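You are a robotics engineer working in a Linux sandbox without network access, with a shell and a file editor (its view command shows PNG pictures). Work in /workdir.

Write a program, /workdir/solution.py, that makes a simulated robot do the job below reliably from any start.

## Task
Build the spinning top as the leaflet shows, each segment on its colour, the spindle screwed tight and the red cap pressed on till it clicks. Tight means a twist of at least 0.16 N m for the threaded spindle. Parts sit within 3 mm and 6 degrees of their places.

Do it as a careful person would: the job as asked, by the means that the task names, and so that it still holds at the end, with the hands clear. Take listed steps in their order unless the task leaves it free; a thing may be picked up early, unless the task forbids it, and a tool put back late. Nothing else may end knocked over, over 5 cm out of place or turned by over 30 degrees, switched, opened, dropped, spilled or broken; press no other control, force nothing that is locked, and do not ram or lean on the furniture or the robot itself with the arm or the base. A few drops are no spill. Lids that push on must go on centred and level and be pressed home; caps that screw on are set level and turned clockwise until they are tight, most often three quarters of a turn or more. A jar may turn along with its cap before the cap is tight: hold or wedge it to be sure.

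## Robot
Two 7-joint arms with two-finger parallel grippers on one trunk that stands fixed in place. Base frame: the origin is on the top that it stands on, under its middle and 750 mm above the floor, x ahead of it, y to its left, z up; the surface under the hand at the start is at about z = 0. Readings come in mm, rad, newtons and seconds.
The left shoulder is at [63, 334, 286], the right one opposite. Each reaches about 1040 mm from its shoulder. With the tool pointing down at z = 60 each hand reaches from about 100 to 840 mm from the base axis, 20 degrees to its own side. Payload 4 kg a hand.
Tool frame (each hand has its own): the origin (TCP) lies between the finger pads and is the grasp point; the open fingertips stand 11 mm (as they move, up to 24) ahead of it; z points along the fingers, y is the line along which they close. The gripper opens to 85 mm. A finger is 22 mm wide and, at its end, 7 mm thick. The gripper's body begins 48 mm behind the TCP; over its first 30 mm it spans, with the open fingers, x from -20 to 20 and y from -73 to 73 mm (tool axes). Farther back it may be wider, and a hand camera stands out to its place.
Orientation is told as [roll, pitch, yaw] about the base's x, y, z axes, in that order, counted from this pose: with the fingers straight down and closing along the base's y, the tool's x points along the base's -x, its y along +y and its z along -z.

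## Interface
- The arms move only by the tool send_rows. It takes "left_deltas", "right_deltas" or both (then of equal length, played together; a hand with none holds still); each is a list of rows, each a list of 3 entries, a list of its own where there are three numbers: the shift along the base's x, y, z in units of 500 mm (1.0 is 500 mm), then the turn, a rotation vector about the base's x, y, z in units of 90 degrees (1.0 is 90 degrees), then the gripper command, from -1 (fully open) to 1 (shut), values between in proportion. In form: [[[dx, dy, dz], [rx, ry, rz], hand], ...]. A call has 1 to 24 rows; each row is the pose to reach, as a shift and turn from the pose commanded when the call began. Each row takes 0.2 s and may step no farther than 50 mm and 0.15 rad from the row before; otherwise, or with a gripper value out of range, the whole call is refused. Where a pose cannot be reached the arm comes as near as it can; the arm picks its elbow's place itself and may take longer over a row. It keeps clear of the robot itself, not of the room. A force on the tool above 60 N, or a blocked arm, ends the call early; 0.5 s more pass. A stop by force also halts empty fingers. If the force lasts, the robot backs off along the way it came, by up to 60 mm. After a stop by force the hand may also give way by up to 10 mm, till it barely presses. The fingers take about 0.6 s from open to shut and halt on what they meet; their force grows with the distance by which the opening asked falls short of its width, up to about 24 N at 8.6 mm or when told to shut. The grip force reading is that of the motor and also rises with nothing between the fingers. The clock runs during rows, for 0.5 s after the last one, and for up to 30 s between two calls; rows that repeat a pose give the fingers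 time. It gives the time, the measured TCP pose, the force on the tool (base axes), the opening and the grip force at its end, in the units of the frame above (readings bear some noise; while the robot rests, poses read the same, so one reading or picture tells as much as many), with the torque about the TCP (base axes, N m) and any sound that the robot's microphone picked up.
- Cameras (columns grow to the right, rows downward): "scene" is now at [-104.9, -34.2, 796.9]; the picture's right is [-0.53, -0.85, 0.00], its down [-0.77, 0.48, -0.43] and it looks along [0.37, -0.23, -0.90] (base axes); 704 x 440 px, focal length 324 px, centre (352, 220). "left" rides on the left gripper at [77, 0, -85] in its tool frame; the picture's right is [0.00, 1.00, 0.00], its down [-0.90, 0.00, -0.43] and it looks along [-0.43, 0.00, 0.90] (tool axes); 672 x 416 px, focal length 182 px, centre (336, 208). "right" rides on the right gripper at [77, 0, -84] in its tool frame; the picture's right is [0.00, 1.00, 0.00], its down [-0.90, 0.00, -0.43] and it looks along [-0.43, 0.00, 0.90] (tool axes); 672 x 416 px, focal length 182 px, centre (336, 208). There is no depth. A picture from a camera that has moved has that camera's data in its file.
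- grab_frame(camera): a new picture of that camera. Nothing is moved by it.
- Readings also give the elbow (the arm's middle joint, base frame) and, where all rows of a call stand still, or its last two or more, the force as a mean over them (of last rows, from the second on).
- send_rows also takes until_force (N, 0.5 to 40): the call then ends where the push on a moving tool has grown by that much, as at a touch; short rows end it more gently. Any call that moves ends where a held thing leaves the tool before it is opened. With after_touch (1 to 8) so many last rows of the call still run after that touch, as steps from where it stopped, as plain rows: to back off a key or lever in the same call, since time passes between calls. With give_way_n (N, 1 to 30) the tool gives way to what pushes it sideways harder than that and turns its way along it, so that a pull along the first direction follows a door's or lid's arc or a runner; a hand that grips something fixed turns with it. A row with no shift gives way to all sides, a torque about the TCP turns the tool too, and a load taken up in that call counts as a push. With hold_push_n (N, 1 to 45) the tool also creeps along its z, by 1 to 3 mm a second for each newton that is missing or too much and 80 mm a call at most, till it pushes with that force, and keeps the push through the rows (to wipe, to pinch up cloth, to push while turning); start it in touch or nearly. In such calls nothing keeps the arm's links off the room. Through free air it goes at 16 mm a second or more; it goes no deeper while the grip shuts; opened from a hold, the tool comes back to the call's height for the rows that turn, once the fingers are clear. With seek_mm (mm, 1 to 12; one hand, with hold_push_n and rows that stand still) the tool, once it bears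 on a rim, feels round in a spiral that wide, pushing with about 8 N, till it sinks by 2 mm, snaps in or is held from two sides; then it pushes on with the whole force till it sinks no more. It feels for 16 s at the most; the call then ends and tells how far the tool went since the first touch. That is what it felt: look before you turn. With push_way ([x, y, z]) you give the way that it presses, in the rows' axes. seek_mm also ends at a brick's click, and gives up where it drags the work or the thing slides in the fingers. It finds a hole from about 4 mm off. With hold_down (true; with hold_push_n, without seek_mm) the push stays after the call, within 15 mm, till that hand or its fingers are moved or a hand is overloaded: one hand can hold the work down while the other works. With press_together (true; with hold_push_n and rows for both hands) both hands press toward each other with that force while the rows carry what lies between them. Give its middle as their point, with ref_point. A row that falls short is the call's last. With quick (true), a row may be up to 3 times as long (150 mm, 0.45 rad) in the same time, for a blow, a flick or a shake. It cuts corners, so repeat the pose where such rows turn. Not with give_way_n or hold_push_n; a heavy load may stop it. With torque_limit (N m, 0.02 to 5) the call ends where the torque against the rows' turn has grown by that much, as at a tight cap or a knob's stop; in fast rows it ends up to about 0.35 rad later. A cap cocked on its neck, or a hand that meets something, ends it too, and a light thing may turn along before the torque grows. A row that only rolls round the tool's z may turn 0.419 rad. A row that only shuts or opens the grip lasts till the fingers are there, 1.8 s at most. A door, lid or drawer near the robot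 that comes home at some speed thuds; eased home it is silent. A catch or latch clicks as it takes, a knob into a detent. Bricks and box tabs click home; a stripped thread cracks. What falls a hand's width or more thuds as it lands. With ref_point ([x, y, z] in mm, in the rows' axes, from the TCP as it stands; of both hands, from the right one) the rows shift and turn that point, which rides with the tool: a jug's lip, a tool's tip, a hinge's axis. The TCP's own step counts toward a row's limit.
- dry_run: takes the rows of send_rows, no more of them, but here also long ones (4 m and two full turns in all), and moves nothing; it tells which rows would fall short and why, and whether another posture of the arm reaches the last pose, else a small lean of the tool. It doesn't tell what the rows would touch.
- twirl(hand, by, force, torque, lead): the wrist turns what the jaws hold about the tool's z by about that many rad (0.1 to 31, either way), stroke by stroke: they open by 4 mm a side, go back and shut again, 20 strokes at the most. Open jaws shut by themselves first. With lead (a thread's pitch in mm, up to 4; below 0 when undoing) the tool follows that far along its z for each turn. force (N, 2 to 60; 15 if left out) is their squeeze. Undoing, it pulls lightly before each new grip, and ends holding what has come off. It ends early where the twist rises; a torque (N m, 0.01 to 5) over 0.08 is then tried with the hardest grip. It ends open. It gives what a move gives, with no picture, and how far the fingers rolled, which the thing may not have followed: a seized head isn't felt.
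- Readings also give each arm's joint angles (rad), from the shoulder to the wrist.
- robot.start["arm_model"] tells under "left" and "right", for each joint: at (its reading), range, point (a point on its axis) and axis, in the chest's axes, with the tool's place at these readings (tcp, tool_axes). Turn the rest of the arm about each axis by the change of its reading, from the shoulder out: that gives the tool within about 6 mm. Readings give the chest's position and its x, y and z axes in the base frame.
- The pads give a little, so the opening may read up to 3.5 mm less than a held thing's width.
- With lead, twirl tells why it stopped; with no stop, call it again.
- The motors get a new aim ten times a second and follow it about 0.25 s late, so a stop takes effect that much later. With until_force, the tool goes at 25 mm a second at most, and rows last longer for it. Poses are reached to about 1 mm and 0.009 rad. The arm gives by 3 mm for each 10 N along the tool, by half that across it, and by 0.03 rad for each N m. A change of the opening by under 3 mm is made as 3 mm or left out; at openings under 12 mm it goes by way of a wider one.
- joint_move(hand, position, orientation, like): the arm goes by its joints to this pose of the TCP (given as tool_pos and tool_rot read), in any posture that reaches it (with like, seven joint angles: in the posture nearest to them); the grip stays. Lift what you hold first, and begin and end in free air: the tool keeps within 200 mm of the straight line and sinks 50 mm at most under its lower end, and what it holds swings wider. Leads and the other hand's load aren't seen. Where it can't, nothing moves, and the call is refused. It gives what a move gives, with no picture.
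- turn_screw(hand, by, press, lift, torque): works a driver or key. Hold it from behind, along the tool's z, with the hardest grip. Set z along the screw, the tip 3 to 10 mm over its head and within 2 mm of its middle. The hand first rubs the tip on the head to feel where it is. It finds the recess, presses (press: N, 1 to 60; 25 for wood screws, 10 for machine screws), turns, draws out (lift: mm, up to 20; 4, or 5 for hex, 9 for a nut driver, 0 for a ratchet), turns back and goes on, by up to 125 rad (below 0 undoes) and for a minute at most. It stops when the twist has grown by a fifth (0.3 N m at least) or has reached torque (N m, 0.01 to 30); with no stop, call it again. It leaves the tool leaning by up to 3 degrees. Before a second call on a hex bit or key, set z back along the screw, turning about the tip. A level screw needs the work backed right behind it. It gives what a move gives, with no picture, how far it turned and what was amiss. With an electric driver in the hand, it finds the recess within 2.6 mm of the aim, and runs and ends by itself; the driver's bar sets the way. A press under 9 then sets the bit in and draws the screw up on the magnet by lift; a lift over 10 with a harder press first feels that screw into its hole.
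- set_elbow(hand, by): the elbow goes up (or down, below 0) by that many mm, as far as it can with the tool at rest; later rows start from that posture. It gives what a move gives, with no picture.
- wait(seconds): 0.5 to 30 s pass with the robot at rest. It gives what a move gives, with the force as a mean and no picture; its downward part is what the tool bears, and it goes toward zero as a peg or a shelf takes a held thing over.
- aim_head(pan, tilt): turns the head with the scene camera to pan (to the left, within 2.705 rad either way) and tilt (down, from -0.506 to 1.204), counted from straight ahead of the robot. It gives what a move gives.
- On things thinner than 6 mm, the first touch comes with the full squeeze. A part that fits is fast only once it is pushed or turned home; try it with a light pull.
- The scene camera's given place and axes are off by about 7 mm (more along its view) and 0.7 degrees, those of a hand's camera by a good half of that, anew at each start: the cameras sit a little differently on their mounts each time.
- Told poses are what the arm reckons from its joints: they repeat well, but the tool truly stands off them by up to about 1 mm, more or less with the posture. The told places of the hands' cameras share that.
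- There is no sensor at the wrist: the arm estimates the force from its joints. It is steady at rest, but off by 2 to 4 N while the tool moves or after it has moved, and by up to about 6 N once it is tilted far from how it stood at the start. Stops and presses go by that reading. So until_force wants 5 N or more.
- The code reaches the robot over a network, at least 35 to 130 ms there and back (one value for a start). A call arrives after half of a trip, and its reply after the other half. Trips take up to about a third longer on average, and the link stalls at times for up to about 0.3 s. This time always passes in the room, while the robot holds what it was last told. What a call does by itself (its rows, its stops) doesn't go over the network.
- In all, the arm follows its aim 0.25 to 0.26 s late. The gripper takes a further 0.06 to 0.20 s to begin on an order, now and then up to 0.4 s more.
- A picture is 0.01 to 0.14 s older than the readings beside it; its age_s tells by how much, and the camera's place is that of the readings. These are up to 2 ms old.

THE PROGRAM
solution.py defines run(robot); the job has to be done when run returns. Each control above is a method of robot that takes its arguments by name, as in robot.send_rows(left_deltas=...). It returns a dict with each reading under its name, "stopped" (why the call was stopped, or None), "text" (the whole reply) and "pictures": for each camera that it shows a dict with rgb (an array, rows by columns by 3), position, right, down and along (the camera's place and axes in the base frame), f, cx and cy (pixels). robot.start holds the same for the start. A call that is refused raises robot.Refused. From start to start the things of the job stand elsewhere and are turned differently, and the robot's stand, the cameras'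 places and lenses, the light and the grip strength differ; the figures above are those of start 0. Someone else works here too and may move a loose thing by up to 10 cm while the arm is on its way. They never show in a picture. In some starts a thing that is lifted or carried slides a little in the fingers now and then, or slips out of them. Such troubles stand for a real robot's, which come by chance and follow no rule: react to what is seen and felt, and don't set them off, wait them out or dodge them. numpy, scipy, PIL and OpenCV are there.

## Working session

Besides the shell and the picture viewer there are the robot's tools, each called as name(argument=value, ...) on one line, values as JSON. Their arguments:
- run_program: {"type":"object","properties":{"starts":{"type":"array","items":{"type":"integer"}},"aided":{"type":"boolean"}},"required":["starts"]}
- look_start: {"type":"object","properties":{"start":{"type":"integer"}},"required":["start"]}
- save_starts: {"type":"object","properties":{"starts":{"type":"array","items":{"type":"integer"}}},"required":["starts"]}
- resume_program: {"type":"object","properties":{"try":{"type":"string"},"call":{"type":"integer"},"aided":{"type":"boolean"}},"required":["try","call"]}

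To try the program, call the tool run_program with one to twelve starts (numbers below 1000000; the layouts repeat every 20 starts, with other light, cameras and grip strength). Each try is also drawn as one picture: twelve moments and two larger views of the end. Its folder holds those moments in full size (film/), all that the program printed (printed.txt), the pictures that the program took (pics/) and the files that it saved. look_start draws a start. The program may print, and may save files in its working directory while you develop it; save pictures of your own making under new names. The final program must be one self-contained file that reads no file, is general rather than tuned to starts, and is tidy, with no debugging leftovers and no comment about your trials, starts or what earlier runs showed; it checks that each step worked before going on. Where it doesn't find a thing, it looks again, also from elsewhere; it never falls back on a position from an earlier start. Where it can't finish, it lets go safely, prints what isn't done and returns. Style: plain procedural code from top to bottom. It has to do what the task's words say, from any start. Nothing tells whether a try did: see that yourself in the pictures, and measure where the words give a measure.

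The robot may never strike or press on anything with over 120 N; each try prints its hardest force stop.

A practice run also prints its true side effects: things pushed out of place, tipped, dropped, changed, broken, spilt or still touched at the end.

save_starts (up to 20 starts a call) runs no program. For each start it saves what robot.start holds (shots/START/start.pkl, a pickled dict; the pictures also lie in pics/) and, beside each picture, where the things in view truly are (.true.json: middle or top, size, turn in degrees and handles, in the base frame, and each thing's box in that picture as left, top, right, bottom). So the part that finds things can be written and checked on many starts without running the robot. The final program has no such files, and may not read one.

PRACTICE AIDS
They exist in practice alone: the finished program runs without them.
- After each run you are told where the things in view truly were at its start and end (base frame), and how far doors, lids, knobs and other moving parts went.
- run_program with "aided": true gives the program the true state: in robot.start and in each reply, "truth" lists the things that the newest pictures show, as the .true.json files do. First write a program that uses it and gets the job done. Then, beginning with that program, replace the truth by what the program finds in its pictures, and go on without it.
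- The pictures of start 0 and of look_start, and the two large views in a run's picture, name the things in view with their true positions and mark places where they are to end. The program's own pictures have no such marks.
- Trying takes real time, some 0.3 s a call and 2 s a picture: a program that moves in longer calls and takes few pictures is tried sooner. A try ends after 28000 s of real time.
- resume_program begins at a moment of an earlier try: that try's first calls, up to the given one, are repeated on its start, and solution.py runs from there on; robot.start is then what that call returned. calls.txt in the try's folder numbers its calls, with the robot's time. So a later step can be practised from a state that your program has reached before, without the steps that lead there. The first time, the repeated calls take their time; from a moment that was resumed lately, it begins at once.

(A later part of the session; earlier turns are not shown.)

```bash
cd /workdir; ls; wc -l src/*.py solution.py; cat dev/build.sh; diff -r src tmp/src_ctx8b
```

```text
dev
pics
runs
shots
solution.py
src
start0
tmp
   201 src/a_geometry.py
   481 src/b_vision.py
   376 src/c_plan.py
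   166 src/d_motion.py
   647 src/e_job.py
  1875 solution.py
  3746 total
#!/bin/bash
# dev/build.sh [final]
cd /workdir
for f in a_geometry b_vision c_plan d_motion e_job; do cat src/$f.py; [ $f != e_job ] && echo; done > tmp/all.py
if [ "$1" = final ]; then grep -v '# DEV$' tmp/all.py | cat -s | python3 -c "
import sys,re
s=sys.stdin.read()
s=re.sub(r'\n\n(def |class |# ---)',r'\n\n\n\1',s); s=re.sub(r'(# ---[^\n]*\n(?:#[^\n]*\n)*)\n\n',r'\1\n',s)
sys.stdout.write(s)" > solution.py; else cp tmp/all.py solution.py; fi
python3 -c "import ast;ast.parse(open('/workdir/solution.py').read())" && wc -l solution.py
diff -r src/b_vision.py tmp/src_ctx8b/b_vision.py
97c97
<     masks["plain"] = (a > -0.03) & (b > 0) & (a + b > 0.125) & (np.hypot(a, b) < 0.36) & (light > -1.2)
---
>     plain = (a > -0.03) & (b > 0) & (a + b > 0.125) & (np.hypot(a, b) < 0.36)
100c100
<     masks["grey"] = masks["plain"] & (coloured == 0)
---
>     masks["grey"] = plain & (light > -1.2) & (coloured == 0)
```

```bash
cd /workdir; cat src/e_job.py
```

```text
# ---------------------------------------------------------------- keeping track of the parts

def settle():
    """Gives each loose part the likeliest place at which it has been sighted."""
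    things = {}
    for _, name, place in sorted(job["sightings"], key=lambda sighting: -sighting[0]):
        middle = middle_of(name, place)
        taken = [np.linalg.norm((middle - middle_of(n, p))[:2]) < (58 if "lid" in (n, name) else 26)
                 for n, p in things.items()]
        wrong = [n == name and np.linalg.norm((middle - spot)[:2]) < 25 for n, spot in job["mistakes"]]
        if name in job["loose"] and name not in things and not any(taken + wrong):
            things[name] = place
    job["things"] = things


def notice(view, names=None):
    """Notes where a view shows the loose parts."""
    trust = 1.0 if view["camera"] == "scene" else 0.88
    for name in job["loose"] if names is None else names:
        job["sightings"] += [(trust * share, name, place) for share, place in find_part(view, name)]
    settle()


def record(name, place):
    """Notes a part's place as known, or with None as unknown."""
    job["sightings"] = [sighting for sighting in job["sightings"] if sighting[1] != name]
    if place is not None:
        job["sightings"].append((1.0, name, place))
        job["mistakes"] = [mistake for mistake in job["mistakes"] if mistake[0] != name]
    settle()


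def lose_track(name):
    """Notes that a part has left the fingers: it may lie anyhow on the mat, or sit on the top."""
    job["holding"], job["top"] = None, max(job["top"], LANDING_Z[name] + height_of(name))
    job["unsure"].add(name)
    record(name, None)


def well_known(name):
    return any(share > 0.5 and place is job["things"].get(name) for share, _, place in job["sightings"])


def search(names):
    """Looks over the mat from more and more places until the parts have been sighted."""
    for outward in (0.0, -0.9, 1.3, -1.7, 0.6, 2.0):
        for hand in job["hands"]:
            if all(well_known(name) for name in names):
                break
            if travel(hand, station(hand, outward, 330.0, 270.0)):
                notice(look(hand))
                notice(look("scene"))
                park(hand)
    log("search", names, {n: p[:2, 3].round().tolist() for n, p in job["things"].items()})  # DEV


def find_fixtures():
    """Finds the mat, the leaflet and the body, and takes the hands out of the way."""
    first = look("scene")
    job["mat"] = find_mat(first)
    for hand in HANDS:
        shift(hand, UP * max(0.0, 380 - tool_frame(hand)[2, 3]), 40)
    for hand in sorted(HANDS, key=lambda h: -SIDE[h] * tool_frame(h)[1, 3]) * 2:
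        if hand in job["away"] and set_posture(hand, home(hand)):
            job["away"].discard(hand)
    job["parked"] = {hand: arm_capsules(hand) for hand in HANDS}
    views = [first]
    for pan in (0.0, -0.5, 0.5):
        call("aim_head", pan=pan, tilt=1.2)
        views.insert(0, look("scene"))
        job["mat"], leaflet = find_mat(views[0]), find_leaflet(views[0])
        if leaflet is not None:
            job["leaflet"] = leaflet
            body = find_body(views[0])
            if body is not None:
                job["body"] = {camera: body for camera in job["mount"]}
                return views
    raise Setback("the body or the leaflet is not to be seen")


def views_round(hand, place, z):
    """Views from three sides, with the open hand at a height over a place."""
    poses = np.array([np.r_[place[:2, 3], z, heading, 0.0] for heading in HEADINGS])
    park(other(hand))
    angles, easy, views = postures(hand, poses)[0], np.flatnonzero(pose_costs(hand, poses, 85) < 4), []
    set_grip(hand, 85.0)
    for wrist in (-1.9, 0.0, 1.9) if len(easy) else ():
        if travel(hand, poses[easy[np.argmin(abs(angles[easy, 6] - wrist))]]):
            views.append(look(hand))
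    return views


def handiest(place):
    """The hands in the order in which they reach a place with ease."""
    return sorted(job["hands"], key=lambda hand: abs(np.linalg.norm(place[:2, 3] - shoulder(hand)[:2]) - 430))


def calibrate(hand):
    """Looks at the body from three sides, which gives its place and the hand camera's error."""
    views = views_round(hand, job["body"][hand], POST_Z + 44)
    park(hand)
    starts = [find_body(view) for view in views]
    starts = [start for start in starts if start is not None]
    if len(views) < 2 or not starts:
        return None
    mount, body, quality = fit_mount(views, starts[len(starts) // 2])
    log("calibrated", hand, mount[:3].round(2), np.degrees(mount[3:]).round(2), body[:3, 3].round(2), round(np.degrees(bearing(body[:3, 0])), 2), round(quality, 2), job["reading"]["clock"])  # DEV
    if quality < 0.6:
        return None
    job["mount"][hand], job["body"][hand] = mount, body
    return [mounted(view, mount) for view in views]


def survey():
    """Finds everything on the table and calibrates the cameras on the body."""
    job.update(hands=[], body={}, sightings=[], mount={camera: np.zeros(6) for camera in HANDS + ("scene",)})
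    scene_views, hand_views = find_fixtures(), []
    for hand in HANDS:
        views = calibrate(hand) or calibrate(hand)
        if views:
            job["hands"].append(hand)
            hand_views += views
    if not job["hands"]:
        raise Setback("the body could not be measured")
    off = (job["body"][job["hands"][0]] - job["body"]["scene"])[:3, 3] * (1, 1, 0)
    job["mount"]["scene"] = np.r_[off @ scene_views[0]["told"][:3, :3], 0, 0, 0]
    job["body"]["scene"] = job["body"][job["hands"][0]]
    job["leaflet"][:2] += off[:2]
    job["mat"] += np.repeat(off[:2], 2)
    for view in scene_views:
        notice(mounted(view, job["mount"]["scene"]))
    for view in hand_views:
        notice(view)
    search(ORDER)


# ---------------------------------------------------------------- taking a part

def table_spread(name, place):
    """How far off a resting part may be, in shift and turn."""
    return 4, 4, 0, 0, 0, 0.15 * has_heading(name, place)


def measure(views, name, habit=0.25):
    """A resting part's frame from close views; habit favours the way in which it was thought to rest."""
    expected = job["things"][name]
    found = [sighting for view in views for sighting in find_part(view, name, middle_of(name, expected), 135.0)]
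    starts = [place for _, place in sorted(found, key=lambda sighting: -sighting[0])[:4 * len(views)]]
    if name in ("ballast", "cap"):
        middles = [middle_of(name, place) for place in starts[:2]]
        if len(views) > 1:
            middles += [middle_of(name, expected), np.mean(middles + [middle_of(name, expected)], axis=0)]
        starts = [rest for middle in middles for rest in every_rest(name, middle)]
    starts.append(expected)
    if name == "lid":
        starts = [place @ frame(axes=turn_z(k * PI / 9)) for place in starts for k in range(3)]
    fits = []
    for start in starts:
        place, quality = fit_part(views, name, start, table_spread(name, start))
        score = quality + habit * (place[:3, 2] @ expected[:3, 2] > 0.9)
        if name == "cap" and shows_hole(name, place):
            score += np.mean([hole_is_dark(view, place) for view in views]) - 0.5
        fits += [(score, place)] * int(quality > 0.45)
    log("  measure", name, len(views), [(p[:3, 3].round(2).tolist(), int(round(np.degrees(bearing(p[:3, 1])) - 90)), int(round(np.degrees(lean_of(p)))), float(round(q, 2))) for q, p in sorted(fits, key=lambda f: -f[0])[:2]], job["reading"]["clock"], true_place(name, middle_of(name, expected)))  # DEV
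    _, place = max(fits, key=lambda f: f[0], default=(0.0, None))
    for view in views: keep("measure" if len(views) == 1 else "inspect", view, name, place if fits else expected)  # DEV
    if place is None:
        if not any(share >= 1 and n == name for share, n, _ in job["sightings"]):
            job["mistakes"].append((name, middle_of(name, expected)))
        job["unsure"].add(name)
        record(name, None)
        for view in views:
            notice(view)
        raise Setback("the %s is not where it was seen" % name)
    if name == "lid" or not has_heading(name, place):
        step = PI / 3 if name == "lid" else 1e-3
        turn = wrap(bearing(expected[:3, 1]) - bearing(place[:3, 1]))
        place = frame(place[:3, 3], turn_z(np.round(turn / step) * step) @ place[:3, :3])
    record(name, place)
    return place


def inspect(name):
    """Looks at a part from several sides, to tell how it has come to rest."""
    place = job["things"][name]
    for z in (100.0, 150.0, 230.0):
        for hand in handiest(place):
            views = views_round(hand, place, z)
            if len(views) > 1:
                measure(views, name, habit=0.0)
                return


def come_over(name):
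    """Brings an open hand just over a part, and returns the plan for taking it."""
    for _ in range(6):
        for hand in filter(twisted, HANDS):
            park(hand)
        place = job["things"][name]
        for hand, turn, pitch, release in grasp_plans(name, place):
            pose = grasp_pose(name, place, turn, pitch)
            park(other(hand))
            set_grip(hand, grip_of(name, place)[0] + SPARE)
            if travel(hand, raised(pose, 70), then=[pose]):
                break
        else:
            raise Setback("no way to the %s was found" % name)
        log("plan", name, hand, round(np.degrees(turn)), round(np.degrees(pitch)), "fit" if release is None else round(np.degrees(release)), pose.round(2).tolist())  # DEV
        job["attempt"] = (name, hand, pose[3])
        view = look(hand)
        seen = measure([view], name)
        notice(view, [n for n in job["loose"] if n != name])
        pose = grasp_pose(name, seen, turn, pitch)
        turned = abs(lean_of(place) - lean_of(seen)) > 0.2 or abs(wrap(pose[3] - pose_now(hand)[3])) > 0.7
        if turned or has_moved(name, place, seen, 35) or np.isinf(column_costs(hand, [pose], opening_of(hand), (name,))):
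            continue
        top = apply(seen, np.vstack(SHAPE[name]))[:, 2].max()
        tips = apply(pose_frame(pose), hand_balls(opening_of(hand))[:36, :3])[:, 2].min()
        follow(hand, steps_between(pose_now(hand), near(hand, raised(pose, np.ceil(top + 5 - tips)))))
        closer = look(hand)
        again, quality = fit_part([closer], name, seen, table_spread(name, seen), (3, 2, 1.5, 1.5))
        keep("measure", closer, name, again)  # DEV
        log("  closer", (again - seen)[:2, 3], round(quality, 2), true_place(name, middle_of(name, seen)))  # DEV
        if quality > 0.42 and np.linalg.norm((again - seen)[:2, 3]) < 2.5:
            record(name, fit_part([view, closer], name, seen, table_spread(name, seen), (2, 1.5, 1.5))[0])
            return hand, turn, pitch, release
        job["failed"].append(job["attempt"])
        shift(hand, UP * 40)
    raise Setback("the %s does not stay in its place" % name)


def take(name):
    """Grips a part and lifts it; returns the hand, the part's frame in it, and the pitch for setting it down."""
    hand, turn, pitch, release = come_over(name)
    place = job["things"][name]
    pose, width = grasp_pose(name, place, turn, pitch), grip_of(name, place)[0]
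    trim(hand, np.r_[pose[:2], tool_frame(hand)[2, 3], pose[3:]])
    if not any(lower(hand, pose[2], 4.0, 8.0) for _ in range(2)):
        raise Setback("the fingers met something over the %s" % name)
    trim(hand, pose)
    set_grip(hand, 0.0)
    log("  gripped", opening_of(hand), job["reading"][hand + "_gripper_force"], force_on(hand))  # DEV
    slack = 20.0 if grip_of(name, place) in (GRIP_FACES, GRIP_EDGES) else 0.0
    if not -4.0 - slack < opening_of(hand) - width < 2.5 + slack or opening_of(hand) < 4:
        raise Setback("the %s is not in the grip" % name)
    view = look(hand)
    held = np.linalg.inv(view["tool"]) @ place
    held[1, 3] -= apply(held, (0, 0, grip_of(name, place)[1]))[1]
    seen, quality = fit_held(view, name, held, UP, np.zeros(4), (0.3, 2, 0, 0), (3, 2, 1.5, 1.5))
    if quality > 0.4 and not slack:
        job["jaw middle"][hand] += (0.15 if name in ("lid", "yellow") else 1.0) * np.array([(seen - held)[1, 3], 1.0])
    held[1, 3] += job["jaw middle"][hand][0] / job["jaw middle"][hand][1]
    keep("grip", view, name, view["tool"] @ held)  # DEV
    log("  held", held[:3, 3].round(2), round(quality, 2), true_in_hand(view, name, held))  # DEV
    job["holding"] = (hand, name, held)
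    shift(hand, UP * 30)
    return hand, held, release


def check_hold(view):
    """The held part's frame in the tool as a view shows it now, for it may have slid."""
    hand, name, held = job["holding"]
    keep("hold", view, name, view["tool"] @ held)  # DEV
    slid = find_slide(view, name, held)
    log("  hold", opening_of(hand), job["slide log"], job["reading"]["clock"], true_in_hand(view, name, held), "SLID" * (slid is not held))  # DEV
    job["holding"] = (hand, name, slid)
    return slid


def let_go(hand):
    job["holding"] = None
    set_grip(hand, opening_of(hand) + SPARE)


def put_aside(hand, name, held, pitch):
    """Sets a held part down on a free spot."""
    load = load_points(name, held)
    for pose in spare_places(hand, name, held, pose_now(hand), pitch, opening_of(hand)):
        if travel(hand, raised(pose, 25), (name,), load, then=[pose]):
            break
    else:
        raise Setback("there is no free spot for the %s" % name)
    log("  aside", pose.round(2))  # DEV
    held = check_hold(look(hand))
    pose = on_table(name, held, pose)
    trim(hand, raised(pose, 8))
    for _ in range(2):
        if tool_frame(hand)[2, 3] > pose[2] + 1.5:
            lower(hand, pose[2] - 2, 1.0, 5.0)
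    log("  down", (pose_now(hand) - pose)[:3].round(2), force_on(hand), bool(job["reading"]["stopped"]))  # DEV
    record(name, set_down(name, tool_frame(hand) @ held))
    let_go(hand)
    follow(hand, steps_between(pose_now(hand), pose_now(hand) - np.r_[30 * tool_frame(hand)[:3, 2], 0, 0]))
    shift(hand, UP * 60)


# ---------------------------------------------------------------- fitting a part

THREAD_PITCH = 1.25
# Twists in N m: where the spindle first sits snugly, what it is tightened to, and the least that will do.
SNUG_TWIST, TWIST, LEAST_TWIST = 0.08, 0.25, 0.19


def underside(hand, held):
    return (tool_frame(hand) @ held)[2, 3]


def carry_low(hand, name, held, pose):
    """Brings a held part close to the stand just over the mat, so that it cannot fall far on the way."""
    now, load = pose_now(hand), load_points(name, held)
    back = np.linalg.norm((now - pose)[:2])
    spots = [np.r_[pose[:2] + (now - pose)[:2] * away / back, pose[2] - SEAT_Z[name] + z, heading, 0.0]
             for heading in (pose[3], now[3]) for away in (145, 185) for z in (30, 58) if back > away + 20]
    for spot in spots:
        if pose_costs(hand, [spot], opening_of(hand), (name,), load)[0] < 2.5 and travel(hand, spot, (name,), load):
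            return
< truncated lines 318-354 >
...(hand)[2, 3] - underside(hand, held) + LANDING_Z[name] - 3, 3.0, 7.0)
            log("  down", (tool_frame(hand) @ held)[:3, 3], force_on(hand), job["reading"]["stopped"] and job["reading"]["stopped"][25:70], opening_of(hand), job["reading"]["clock"])  # DEV
            if underside(hand, held) < LANDING_Z[name] + (1.4 if name == "spindle" else 3.0):
                return
        shift(hand, UP * round(job["top"] + HOVER - underside(hand, held)))
    raise Setback("the %s does not go down into its seat" % name)


def put_on(hand, name, held):
    """Carries a held part to the top and leaves it in its seat; a well centred spindle stays in the grip."""
    seat = bring_over(hand, name, held)
    job["heard"] = ""
    slide_down(hand, name, seat)
    if name == "cap":
        lower(hand, tool_frame(hand)[2, 3] - 6, 1.0, 13.0)
        log("  press", pose_now(hand), force_on(hand), job["heard"])  # DEV
    centred = abs(job["holding"][2][0, 3]) < 1.0
    lose_track(name)
    if not (name == "spindle" and centred):
        let_go(hand)


def reach_for_spindle(hand, z):
    """Brings the open fingers round the nut of the spindle that stands on the post."""
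    place = frame(UP * z) @ job["body"][hand]
    pose = grasp_pose("spindle", place, 0, 0)
    held = np.linalg.inv(pose_frame(pose)) @ place
    set_grip(hand, GRIP["spindle"][0] + SPARE)
    aim_at(hand, "spindle", held, bring_over(hand, "spindle", held))
    if not any(lower(hand, pose[2], 4.0, 8.0) for _ in range(2)):
        raise Setback("the fingers met something over the spindle")


def twirl_from(hand, pose, by, torque):
    """Centres open fingers on the nut anew and turns it; returns how far they rolled and whether the twist ended it."""
    if job["grip"][hand] < 1:
        now = pose_now(hand)
        follow(hand, steps_between(now, np.r_[pose[:3], now[3] + wrap(pose[3] - now[3] - 1.3) + 1.3, 0]))
        trim(hand, pose)
    reading = call("twirl", hand=hand, by=by, force=20.0, torque=torque, lead=THREAD_PITCH)
    job["grip"][hand] = 1 - 2 * opening_of(hand) / 85
    look(hand)  # DEV
    log("  twirl", torque, reading["stopped"], round(reading["fingers rolled"], 1), pose_now(hand), reading[hand + "_joint angles"], [(t["yaw"], t["centre"][2]) for t in job["truth"] or () if "spindle" in t["name"] or "body" in t["name"]])  # DEV
    if opening_of(hand) < GRIP["spindle"][0] - 6:
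        raise Setback("the spindle's nut is not between the fingers")
    return reading["fingers rolled"], "torque asked" in str(reading["stopped"])


def screw_tight(hand, z):
    """Runs the spindle down from a height, then tightens it in short strokes until the twist has ended two of them.

    Where the fingers slip on the nut, a little less twist is asked for, but never less than LEAST_TWIST.
    """
    seat = frame(UP * SEAT_Z["spindle"]) @ job["body"][hand]
    pose = np.r_[grasp_pose("spindle", seat, 0, 0)[:3], pose_now(hand)[3], 0]
    left, snug, twist, stops = z - SEAT_Z["spindle"], False, TWIST, 0
    log("  start", pose_now(hand), job["reading"][hand + "_joint angles"])  # DEV
    for _ in range(18):
        by, torque = (0.8, twist) if snug else (31.0, SNUG_TWIST)
        rolled, stopped = twirl_from(hand, raised(pose, max(left, 0.0) + 1), by, torque)
        left -= rolled * THREAD_PITCH / (2 * PI)
        if snug and left < 1.5:
            stops += stopped
            twist = twist if stopped else max(twist - 0.02, LEAST_TWIST)
        else:
            snug = stopped
        if stops == 2:
            return
    raise Setback("the spindle does not come tight")


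def press_home(hand):
    """Presses the cap down with the fingertips, harder each time, unless it has clicked."""
    on_top = SEAT_Z["cap"] + height_of("cap") + fingertip(0)
    for push in (20.0, 35.0):
        if "snap" in job["heard"]:
            return
        shift(hand, UP * max(0.0, on_top + 12 - tool_frame(hand)[2, 3]))
        set_grip(hand, 0.0)
        trim(hand, np.r_[job["body"][hand][:2, 3], on_top + 10, pose_now(hand)[3], 0])
        lower(hand, on_top - 0.35 * push - 2, 1.0, push)
        log("  tips", pose_now(hand)[2] - on_top, force_on(hand), job["heard"])  # DEV
    if "snap" not in job["heard"]:
        raise Setback("the cap does not click")


def height_on_top(views, name):
    """The height at which the views show a part on the top; None unless its outline and colour are at its seat."""
    if name == "ballast":
        log("  steel", [steel_in_bowl(view).round(2) for view in views])  # DEV
        return SEAT_Z[name] if np.mean([steel_in_bowl(view) for view in views]) > 0.72 else None
    seat, travel_left = seat_frames(views[0]["camera"], name)[0], LANDING_Z[name] - SEAT_Z[name]
    spread = (1, 1, travel_left / 2, 0, 0, 0.02 * has_heading(name, seat))
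    fits = [fit_part(views, name, frame(UP * z) @ seat, spread) for z in {SEAT_Z[name], LANDING_Z[name]}]
    place, quality = max(fits, key=lambda f: f[1])
    for view in views: keep("after", view, name, place)  # DEV
    log("  after", (place - seat)[:3, 3], round(quality, 2), true_place(name, middle_of(name, place)))  # DEV
    if name == "lid":
        return place[2, 3] if quality > 0.5 else None
    pieces = [apply(place, piece) for piece in SHAPE[name]]
    inside = [coloured_like(view, name)[paint(view, pieces) > paint(view, view["fingers"])] for view in views]
    log("  colour", np.concatenate(inside).mean().round(2))  # DEV
    return place[2, 3] if quality > 0.3 and np.concatenate(inside).mean() > 0.5 else None


def find_on_top(name):
    """Looks whether a part sits on the top; returns the hand that looked and the part's height."""
    for hand in handiest(job["body"]["scene"]):
        views = views_round(hand, job["body"][hand], job["top"] + 44)
        if views:
            return hand, height_on_top(views, name)
    return None, None


def locate(name):
    """Looks afresh for a part on the mat, from more places if need be."""
    for hand in HANDS:
        park(hand)
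    job["sightings"] = [(min(share, 0.55), n, place) for share, n, place in job["sightings"]]
    notice(look("scene"))
    search([name])
    if name not in job["things"]:
        job["mistakes"] = []
        raise Setback("the %s is not to be seen" % name)


def fetch(name):
    """Takes a part, by way of the table if need be, and puts it on the top; returns the hand that did."""
    locate(name)
    for _ in range(6):
        if name in job["unsure"]:
            inspect(name)
        hand, held, release = take(name)
        tip_over(hand, name, release)  # DEV
        if release is None:
            put_on(hand, name, held)
            return hand
        put_aside(hand, name, held, release)
    raise Setback("the %s could not be taken the right way" % name)


def mount_part(name):
    """Puts a part on the top unless it is there, fastens it, and checks that it is in its seat."""
    if GATHER and name in job["unsure"] and name not in job["things"]: gather(name)  # DEV
    hand, z = find_on_top(name) if name in job["unsure"] and name not in job["things"] else (None, None)
    if z is None:
        hand, z = fetch(name), LANDING_Z[name]
    elif name == "spindle":
        reach_for_spindle(hand, z)
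    if name == "spindle":
        screw_tight(hand, z)
    if name == "cap":
        press_home(hand)
    shift(hand, UP * max(10.0, job["top"] + 50 - tool_frame(hand)[2, 3]))
    z = height_on_top([look(hand)], name)
    if z is None or z > SEAT_Z[name] + 4:
        raise Setback("the %s is not seen in its seat" % name)
    job["loose"].remove(name)
    settle()


def withdraw():
    """Sets down what is held, and takes the hands away."""
    if job["holding"]:
        hand, name, held = job["holding"]
        shift(hand, UP * max(20.0, safe_height(hand) - 30 - underside(hand, held)))
        put_aside(hand, name, held, pose_now(hand)[4])
    log("  away", [pose_now(h) for h in job["away"]], job["reading"]["clock"])  # DEV
    for hand in sorted(job["away"]):
        if job["grip"][hand] > 0.99:
            set_grip(hand, opening_of(hand) + SPARE)
        shift(hand, UP * max(0.0, safe_height(hand) - tool_frame(hand)[2, 3]))
        park(hand)
    look("scene"); log("  rests", [(t["name"][-8:], t["centre"], t["yaw"], t["tilt"]) for t in job["truth"] or () if any(("segment" if n in SEGMENTS else n) in t["name"] for n in job["loose"][:1])])  # DEV


def safe_height(hand):
    """The height from which a hand can move off to any side."""
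    near_top = np.linalg.norm((tool_frame(hand) - job["body"][hand])[:2, 3]) < 130
    return job["top"] + 45 if near_top else 100.0


def persist(tries, step, *arguments, then=None):
    """Tries a step until it works; after each setback it does what then names."""
    for _ in range(tries):
        try:
            step(*arguments)
            return True
        except Setback as setback:
            print("Setback:", setback)
            log("SETBACK", setback, job["reading"]["clock"])  # DEV
            job["failed"] += [job.pop("attempt")] if "attempt" in job else []
            if then and not persist(3, then):
                break
    return False


def begin(robot):
    job.clear()
    job.update({"robot": robot, "reading": robot.start, "arm model": robot.start["arm_model"], "heard": "",
                "top": POST_Z, "away": set(HANDS), "grip": dict.fromkeys(HANDS, -1.0), "holding": None,
                "jaw middle": {hand: np.array([0.0, 0.15]) for hand in HANDS},
                "loose": list(ORDER), "things": {}, "mistakes": [], "unsure": set(), "failed": []})
    job["camera in tool"] = {hand: np.linalg.inv(tool_frame(hand)) @ told_frame(robot.start["pictures"][hand])
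                             for hand in HANDS}


NEAR = 0  # DEV
def mishap(hand, rows, options):  # DEV
    if not (NEAR and job["holding"]) or options: return rows  # DEV
    dice = job.setdefault("dice", np.random.default_rng(int(abs(job["robot"].start["pictures"]["scene"]["position"][0]) * 100) + DROP_SEED))  # DEV
    name, drops = job["holding"][1], job.setdefault("drops", [])  # DEV
    if ORDER.index(name) < job.setdefault("first drop", dice.choice(FIRST)) or drops.count(name) >= NEAR: return rows  # DEV
    away = np.linalg.norm((np.array([[0, 0, 0]] + [r[0] for r in rows]) * 500 + (tool_frame(hand) - job["body"][hand])[:3, 3])[:, :2], axis=1)  # DEV
    hits = np.flatnonzero((away[1:] < job.setdefault("drop at", dice.uniform(5, 95))) & (away[1:] < away[:-1] - 8))  # DEV
    if not len(hits): return rows  # DEV
    drops.append(name); job.pop("drop at"); wide = 1 - 2 * (opening_of(hand) + 8) / 85  # DEV
    rows = [[r[0], r[1], r[2] if i < hits[0] else wide] for i, r in enumerate((rows + rows[-1:] * 2)[:min(hits[0] + 3, 24)])]  # DEV
    call("send_rows", **{hand + "_deltas": rows}); log("  HOOK", name, away[hits[0] + 1].round())  # DEV
    return [row(hand)]  # DEV
FIRST = (0, 0, 1, 2, 3, 4, 4, 4, 5, 6, 7)  # DEV
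def gather(name):  # DEV
    look("scene"); t = [t for t in job["truth"] if ("segment" if name in SEGMENTS else name) in t["name"] and np.linalg.norm((t["centre"] - job["body"]["scene"][:3, 3])[:2]) < 120]  # DEV
    stray = [t for t in t if t["centre"][2] > 26 and not (t["tilt"] < 3 and abs(np.linalg.norm((t["centre"] - job["body"]["scene"][:3, 3])[:2]) - 30 * (name in SEGMENTS)) < 3)]  # DEV
    if not stray: return  # DEV
    for hand in job["hands"]:  # DEV
        for z in (44, 90):  # DEV
            for view in views_round(hand, job["body"][hand], job["top"] + z): keep("stray%s%d" % (hand, z), view, name, None)  # DEV
    print("STRAY", name, stray); raise KeyboardInterrupt  # DEV
GATHER = 0  # DEV
DROP_SEED = 0  # DEV
TIP = ()  # DEV
def tip_over(hand, name, release):  # DEV
    if name not in TIP or release is not None or name in job.setdefault("tipped", set()): return  # DEV
    dice = job.setdefault("dice", np.random.default_rng(int(abs(job["robot"].start["pictures"]["scene"]["position"][0]) * 100) + DROP_SEED))  # DEV
    job["tipped"].add(name); shift(hand, UP * 45)  # DEV
    for _ in range(20):  # DEV
        around = dice.uniform(0, 2 * PI); turn = np.array([np.cos(around), np.sin(around), 0]) * 1.1  # DEV
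        rows = [row(hand, (0, 0, 0), turn * k / 10) for k in range(1, 11)]  # DEV
        end = nudge(tool_frame(hand), np.r_[0, 0, 0, turn]); balls = hand_balls(40); pts = apply(end, balls[:, :3])  # DEV
        if (np.minimum(np.minimum(gap_to_room(pts, (name,)), gap_to_robot(pts, MAST)), pts[:, 2]) - balls[:, 3]).min() > 15 and "short" not in job["robot"].dry_run(**{hand + "_deltas": rows})["text"]: break  # DEV
    else: return  # DEV
    call("send_rows", **{hand + "_deltas": rows}); call("send_rows", **{hand + "_deltas": [[[0, 0, 0], [0, 0, 0], -0.2]]}); log("  TIP", name, turn)  # DEV
    send(hand, [row(hand, (0, 0, 0), -turn * k / 10) for k in range(1, 11)])  # DEV


def log(*words):  # DEV
    with open("log.txt", "a") as file: print(*words, file=file)  # DEV


def true_thing(name, near):  # DEV
    things = [t for t in job.get("truth") or () if ("segment" if name in SEGMENTS else name) in t["name"]]  # DEV
    return min(things, key=lambda t: np.linalg.norm(t["centre"] - near), default=None)  # DEV


def true_place(name, near):  # DEV
    t = true_thing(name, near)  # DEV
    return ("TRUE", t["centre"], t["yaw"], t["tilt"]) if t else ""  # DEV


def true_in_hand(view, name, held):  # DEV
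    points = np.vstack(SHAPE[name]); middle = apply(view["tool"] @ held, (points.min(0) + points.max(0)) / 2)  # DEV
    t = true_thing(name, middle)  # DEV
    return ("TRUE", ((t["centre"] - middle) @ view["tool"][:3, :3]).round(1).tolist(), t["tilt"], round(float(np.degrees(wrap(np.radians(t["yaw"]) - bearing((view["tool"] @ held)[:3, 0])))), 1)) if t else ""  # DEV


def keep(tag, view, name, place):  # DEV
    import pickle  # DEV
    job["kept"] = job.get("kept", 0) + 1  # DEV
    pickle.dump(({k: (v.astype(np.uint8) if k == "rgb" else v) for k, v in view.items() if k not in ("colours", "hidden", "screen")}, name, place, {k: v for k, v in job.items() if k in ("body", "mat", "leaflet", "top", "truth")}), open("k%02d_%s_%s.pkl" % (job["kept"], name, tag), "wb"))  # DEV


def let_go_here():
    """Lowers what is still held until it rests on something, and opens the fingers."""
    hand = job["holding"][0]
    lower(hand, 20.0, 4.0)
    let_go(hand)


def run(robot):
    begin(robot)
    np.set_printoptions(precision=2, suppress=True, linewidth=200)  # DEV
    if persist(3, survey):
        for name in ORDER:
            try:  # DEV
                if persist(12, mount_part, name, then=withdraw): continue  # DEV
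            except KeyboardInterrupt: return  # DEV
            break  # DEV
            if not persist(12, mount_part, name, then=withdraw):
                break
        if not persist(2, withdraw) and job["holding"]:
            persist(1, let_go_here)
            persist(2, withdraw)
    print("Not done: " + ", ".join(job["loose"]) if job["loose"] else "The top is built.")
```

```bash
cd /workdir; sed -n 312,358p src/e_job.py; cat src/a_geometry.py
```

```text
    back = np.linalg.norm((now - pose)[:2])
    spots = [np.r_[pose[:2] + (now - pose)[:2] * away / back, pose[2] - SEAT_Z[name] + z, heading, 0.0]
             for heading in (pose[3], now[3]) for away in (145, 185) for z in (30, 58) if back > away + 20]
    for spot in spots:
        if pose_costs(hand, [spot], opening_of(hand), (name,), load)[0] < 2.5 and travel(hand, spot, (name,), load):
            return


def bring_over(hand, name, held):
    """Carries a held part to just over its seat, and returns that seat."""
    rise = job["top"] + HOVER - SEAT_Z[name]
    for _, seat in easy_seats(hand, name, held)[:8]:
        pose = pose_of(seat @ np.linalg.inv(held))
        carry_low(hand, name, held, pose)
        if travel(hand, raised(pose, rise), (name,), load_points(name, held), then=[pose]):
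            return seat
    raise Setback("no way to the top was found for the %s" % name)


def aim_at(hand, name, held, seat):
    """Lines a held part up just over the post, or a segment just over the rim."""
    pose = pose_of(seat @ np.linalg.inv(held))
    follow(hand, steps_between(pose_now(hand), near(hand, np.r_[pose[:2], pose_now(hand)[2], pose[3:]])))
    pose = raised(pose, 20 if name in SEGMENTS else round(job["top"] + 8 - SEAT_Z[name]))
    if lower(hand, pose[2], 5.0, 8.0) or lower(hand, pose[2], 5.0, 8.0):
        trim(hand, pose)


def slide_down(hand, name, seat):
    """Lowers a held part into its seat. Where it stops early, it feels for the post or aims a little differently."""
    for outward in (0.0, -1.0, 1.0):
        view = look(hand)
        held = check_hold(view)
        body = body_seen(view, name, held) if name in ORDER[:5] else job["body"][hand]
        aim = body @ np.linalg.inv(job["body"][hand]) @ seat @ frame((outward * (name in SEGMENTS), 0, 0))
        aim_at(hand, name, held, aim)
        log("  over", (tool_frame(hand) @ held - aim)[:3, 3], job["reading"]["clock"])  # DEV
        for feel in (False, False) + (True, False) * (name not in SEGMENTS):
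            if feel:
                send(hand, [row(hand)] * 2, hold_push_n=8.0, seek_mm=3.0)
                log("  seek", job["reading"]["stopped"])  # DEV
            else:
                lower(hand, tool_frame(hand)[2, 3] - underside(hand, held) + LANDING_Z[name] - 3, 3.0, 7.0)
            log("  down", (tool_frame(hand) @ held)[:3, 3], force_on(hand), job["reading"]["stopped"] and job["reading"]["stopped"][25:70], opening_of(hand), job["reading"]["clock"])  # DEV
            if underside(hand, held) < LANDING_Z[name] + (1.4 if name == "spindle" else 3.0):
                return
        shift(hand, UP * round(job["top"] + HOVER - underside(hand, held)))
"""Builds the spinning top: ballast, three segments, lid, spindle, sleeve, cap.

Lengths are in mm, angles in rad. A frame is a 4 x 4 matrix in the base frame.
A part's own frame has its origin in the middle of its underside (under the
knob for a segment) and z along its axis.
"""
import cv2
import numpy as np
from scipy.spatial.transform import Rotation

PI = np.pi
HANDS = ("left", "right")
SIDE = {"left": 1.0, "right": -1.0}
FINGERS_DOWN = np.diag([-1.0, 1.0, -1.0])
UP = np.array([0.0, 0.0, 1.0])

SEGMENTS = ("red", "yellow", "blue")
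ORDER = ("ballast",) + SEGMENTS + ("lid", "spindle", "sleeve", "cap")

# The body: its colour patches, counted anticlockwise from the red one, and its rim.
FLOOR_Z, RIM_Z, RIM_RADIUS, POST_Z = 64.3, 74.3, 51.85, 116.0
PATCH = np.array([[45.7, 0], [30.9, 21.65], [22.5, 16.9], [30.4, 0], [22.5, -16.9], [30.9, -21.65]])
SEGMENT_SEAT = 25.8
LEAFLET_WIDTH, LEAFLET_DEPTH, LEAFLET_HEIGHT = 420.0, 193.0, 265.0

# What the program knows: the robot, its last reading and all that it has seen.
job = {}


# ---------------------------------------------------------------- geometry

def wrap(angle):
    return (angle + PI) % (2 * PI) - PI


def turn_z(angle):
    c, s = np.cos(angle), np.sin(angle)
    return np.array([[c, -s, 0], [s, c, 0], [0, 0, 1.0]])


def turn_y(angle):
    c, s = np.cos(angle), np.sin(angle)
    return np.array([[c, 0, s], [0, 1.0, 0], [-s, 0, c]])


def turn_by(vector):
    return cv2.Rodrigues(np.asarray(vector, float))[0]


def frame(position=(0, 0, 0), axes=np.eye(3)):
    result = np.eye(4)
    result[:3, :3], result[:3, 3] = axes, position
    return result


def apply(transform, points):
    return np.asarray(points, float) @ transform[:3, :3].T + transform[:3, 3]


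def nudge(transform, change):
    """Shifts a frame by change[:3] and turns it about its origin by change[3:]."""
    return frame(transform[:3, 3] + change[:3], turn_by(change[3:6]) @ transform[:3, :3])


def bearing(vector):
    return np.arctan2(vector[1], vector[0])


def lean_of(transform):
    """Angle between a frame's z and the vertical."""
    return np.arccos(np.clip(transform[2, 2], -1, 1))


def ring(radius, z, corners=36):
    angle = np.arange(corners) * 2 * PI / corners
    return np.stack([radius * np.cos(angle), radius * np.sin(angle), np.full(corners, float(z))], 1)


def lathe(*profile, corners=36):
    return np.vstack([ring(radius, z, corners) for radius, z in profile])


def level(outline, z):
    return np.c_[outline, np.full(len(outline), float(z))]


def box(xs, ys, zs):
    return np.array([[x, y, z] for x in xs for y in ys for z in zs], float)


def distance_to_line(points, a, b):
    along = np.clip((points - a) @ (b - a) / max((b - a) @ (b - a), 1e-9), 0, 1)
    return np.linalg.norm(points - a - along[..., None] * (b - a), axis=-1)


# Each part as a list of convex pieces.
SEGMENT_OUTLINE = np.array([[23.85, 0], [0, 41.2], [-14.55, 16], [-14.55, -16], [0, -41.2]])
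SEGMENT_PLATE = np.vstack([level(SEGMENT_OUTLINE, 7.5), level(SEGMENT_OUTLINE, 2.1), level(0.85 * SEGMENT_OUTLINE, 0)])
SHAPE = {colour: [SEGMENT_PLATE, lathe((6, 7.5), (6, 20))] for colour in SEGMENTS}
SHAPE["ballast"] = [lathe((21, 0), (21.9, 1), (21.9, 5), (21, 6)), lathe((9, 6), (9, 25), (8.2, 26))]
SHAPE["lid"] = [lathe((57, 0), (57, 20), corners=6), lathe((14.2, 20), (14.2, 36), corners=6)]
SHAPE["spindle"] = [lathe((12, 0), (13.1, 1.1), (13.1, 15.5)), lathe((4.6, 15.5), (4.6, 64), (2.8, 66))]
SHAPE["sleeve"] = [lathe((10.3, 0), (11, 0.7), (11, 37.3), (10.3, 38))]
SHAPE["cap"] = [lathe((12, 0), (12.8, 1), (12.8, 13.7), (10.2, 17.5), (5.3, 20.8))]
COLOUR = dict({colour: colour for colour in SEGMENTS},
              ballast="grey", lid="white", spindle="green", sleeve="orange", cap="red")

# How each part can rest on the table, in degrees: its lean and, for a segment, which edge is down.
RESTS = {colour: [(0, 0), (90, -30), (90, 30), (90, 180), (139, -30), (139, 30), (124, 180), (180, 0)]
         for colour in SEGMENTS}
RESTS.update(ballast=[(0, 0), (123, 0)], lid=[(0, 0)], spindle=[(100, 0), (0, 0)], sleeve=[(0, 0), (90, 0)],
             cap=[(0, 0), (90, 0), (146, 0), (180, 0)])


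def resting(name, x, y, yaw, rest):
    """The frame of a part that rests on the table with its origin over x, y."""
    lean, spin = np.radians(rest)
    axes = turn_z(yaw) @ turn_y(lean) @ turn_z(spin)
    return frame((x, y, -(np.vstack(SHAPE[name]) @ axes[2]).min()), axes)


def height_of(name):
    return np.vstack(SHAPE[name])[:, 2].max()


def middle_of(name, place):
    return apply(place, (0, 0, height_of(name) / 2))


def every_rest(name, middle):
    """All the ways in which a round part may rest with its middle over a point."""
    rests = [resting(name, 0, 0, yaw, rest) for rest in RESTS[name]
             for yaw in np.arange(12 if rest[0] % 180 else 1) * PI / 6]
    return [frame((middle - middle_of(name, rest)) * (1, 1, 0)) @ rest for rest in rests]


def lies(place):
    return lean_of(place) > 0.8


def shows_hole(name, place):
    """Whether a part lies with the hole in its underside turned up."""
    return name in ("ballast", "cap") and lean_of(place) > 2


def has_heading(name, place):
    """Whether a part looks different when it is turned about the vertical."""
    return name in SEGMENTS + ("lid",) or abs(place[2, 2]) < 0.98


def heading_of(place):
    """The way in which a part leans, or that of its x if it does not."""
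    return bearing(place[:3, 2]) if abs(place[2, 2]) < 0.997 else bearing(place[:3, 1]) - PI / 2


def fingertip(opening):
    """How far the fingertips stand ahead of the tool's origin."""
    return np.sqrt(57.5 ** 2 - (opening / 2 - 5.6) ** 2) - 33.0


def tool_frame(hand):
    reading = job["reading"]
    axes = Rotation.from_euler("xyz", reading[hand + "_tool_rot"]).as_matrix() @ FINGERS_DOWN
    return frame(reading[hand + "_tool_pos"], axes)


def arm_points(hand):
    """A point on each joint's axis, as the arm stands now."""
    model, reading = job["arm model"][hand], job["reading"]
    link, points = frame(reading["chest position"], np.array(reading["chest axes"]).T), []
    for point, axis, at, angle in zip(model["point"], model["axis"], model["at"],
                                      reading[hand + "_joint angles"]):
        points.append(apply(link, point))
        turn = turn_by(np.array(axis) * (angle - at))
        link = link @ frame(point - turn @ point, turn)
    return np.array(points)


def arm_capsules(hand):
    """The arm's base, links and hand as (end, end, radius)."""
    joints, tool = arm_points(hand), tool_frame(hand)
    return [(joints[0] * (1, 1, 0), joints[0], 50), (joints[0], joints[1], 62), (joints[1], joints[3], 68),
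            (joints[3], joints[5], 60), (joints[5], apply(tool, (0, 0, -80)), 58),
            (apply(tool, (0, -50, -50)), apply(tool, (0, 50, -50)), 45),
            (apply(tool, (70, 0, -95)), apply(tool, (50, 0, -175)), 45)]


MAST = [(np.array([0.0, 0, 0]), np.array([0.0, 0, 35]), 52), (np.array([38.0, 0, 75]), np.array([-40.0, 0, 90]), 38),
        (np.array([-15.0, 0, 90]), np.array([-100.0, 0, 600]), 32)]


def leaflet_corners(place):
    """Foot, foot, top, top of the leaflet's face; place is x, y and yaw of its middle."""
    x, y = LEAFLET_DEPTH / 2, LEAFLET_WIDTH / 2
    corners = [[-x, -y, 0], [-x, y, 0], [x, y, LEAFLET_HEIGHT], [x, -y, LEAFLET_HEIGHT]]
    return apply(frame((place[0], place[1], 0), turn_z(place[2])), corners)


def patch_points(index):
    return level(PATCH, FLOOR_Z) @ turn_z(index * 2 * PI / 3).T
```

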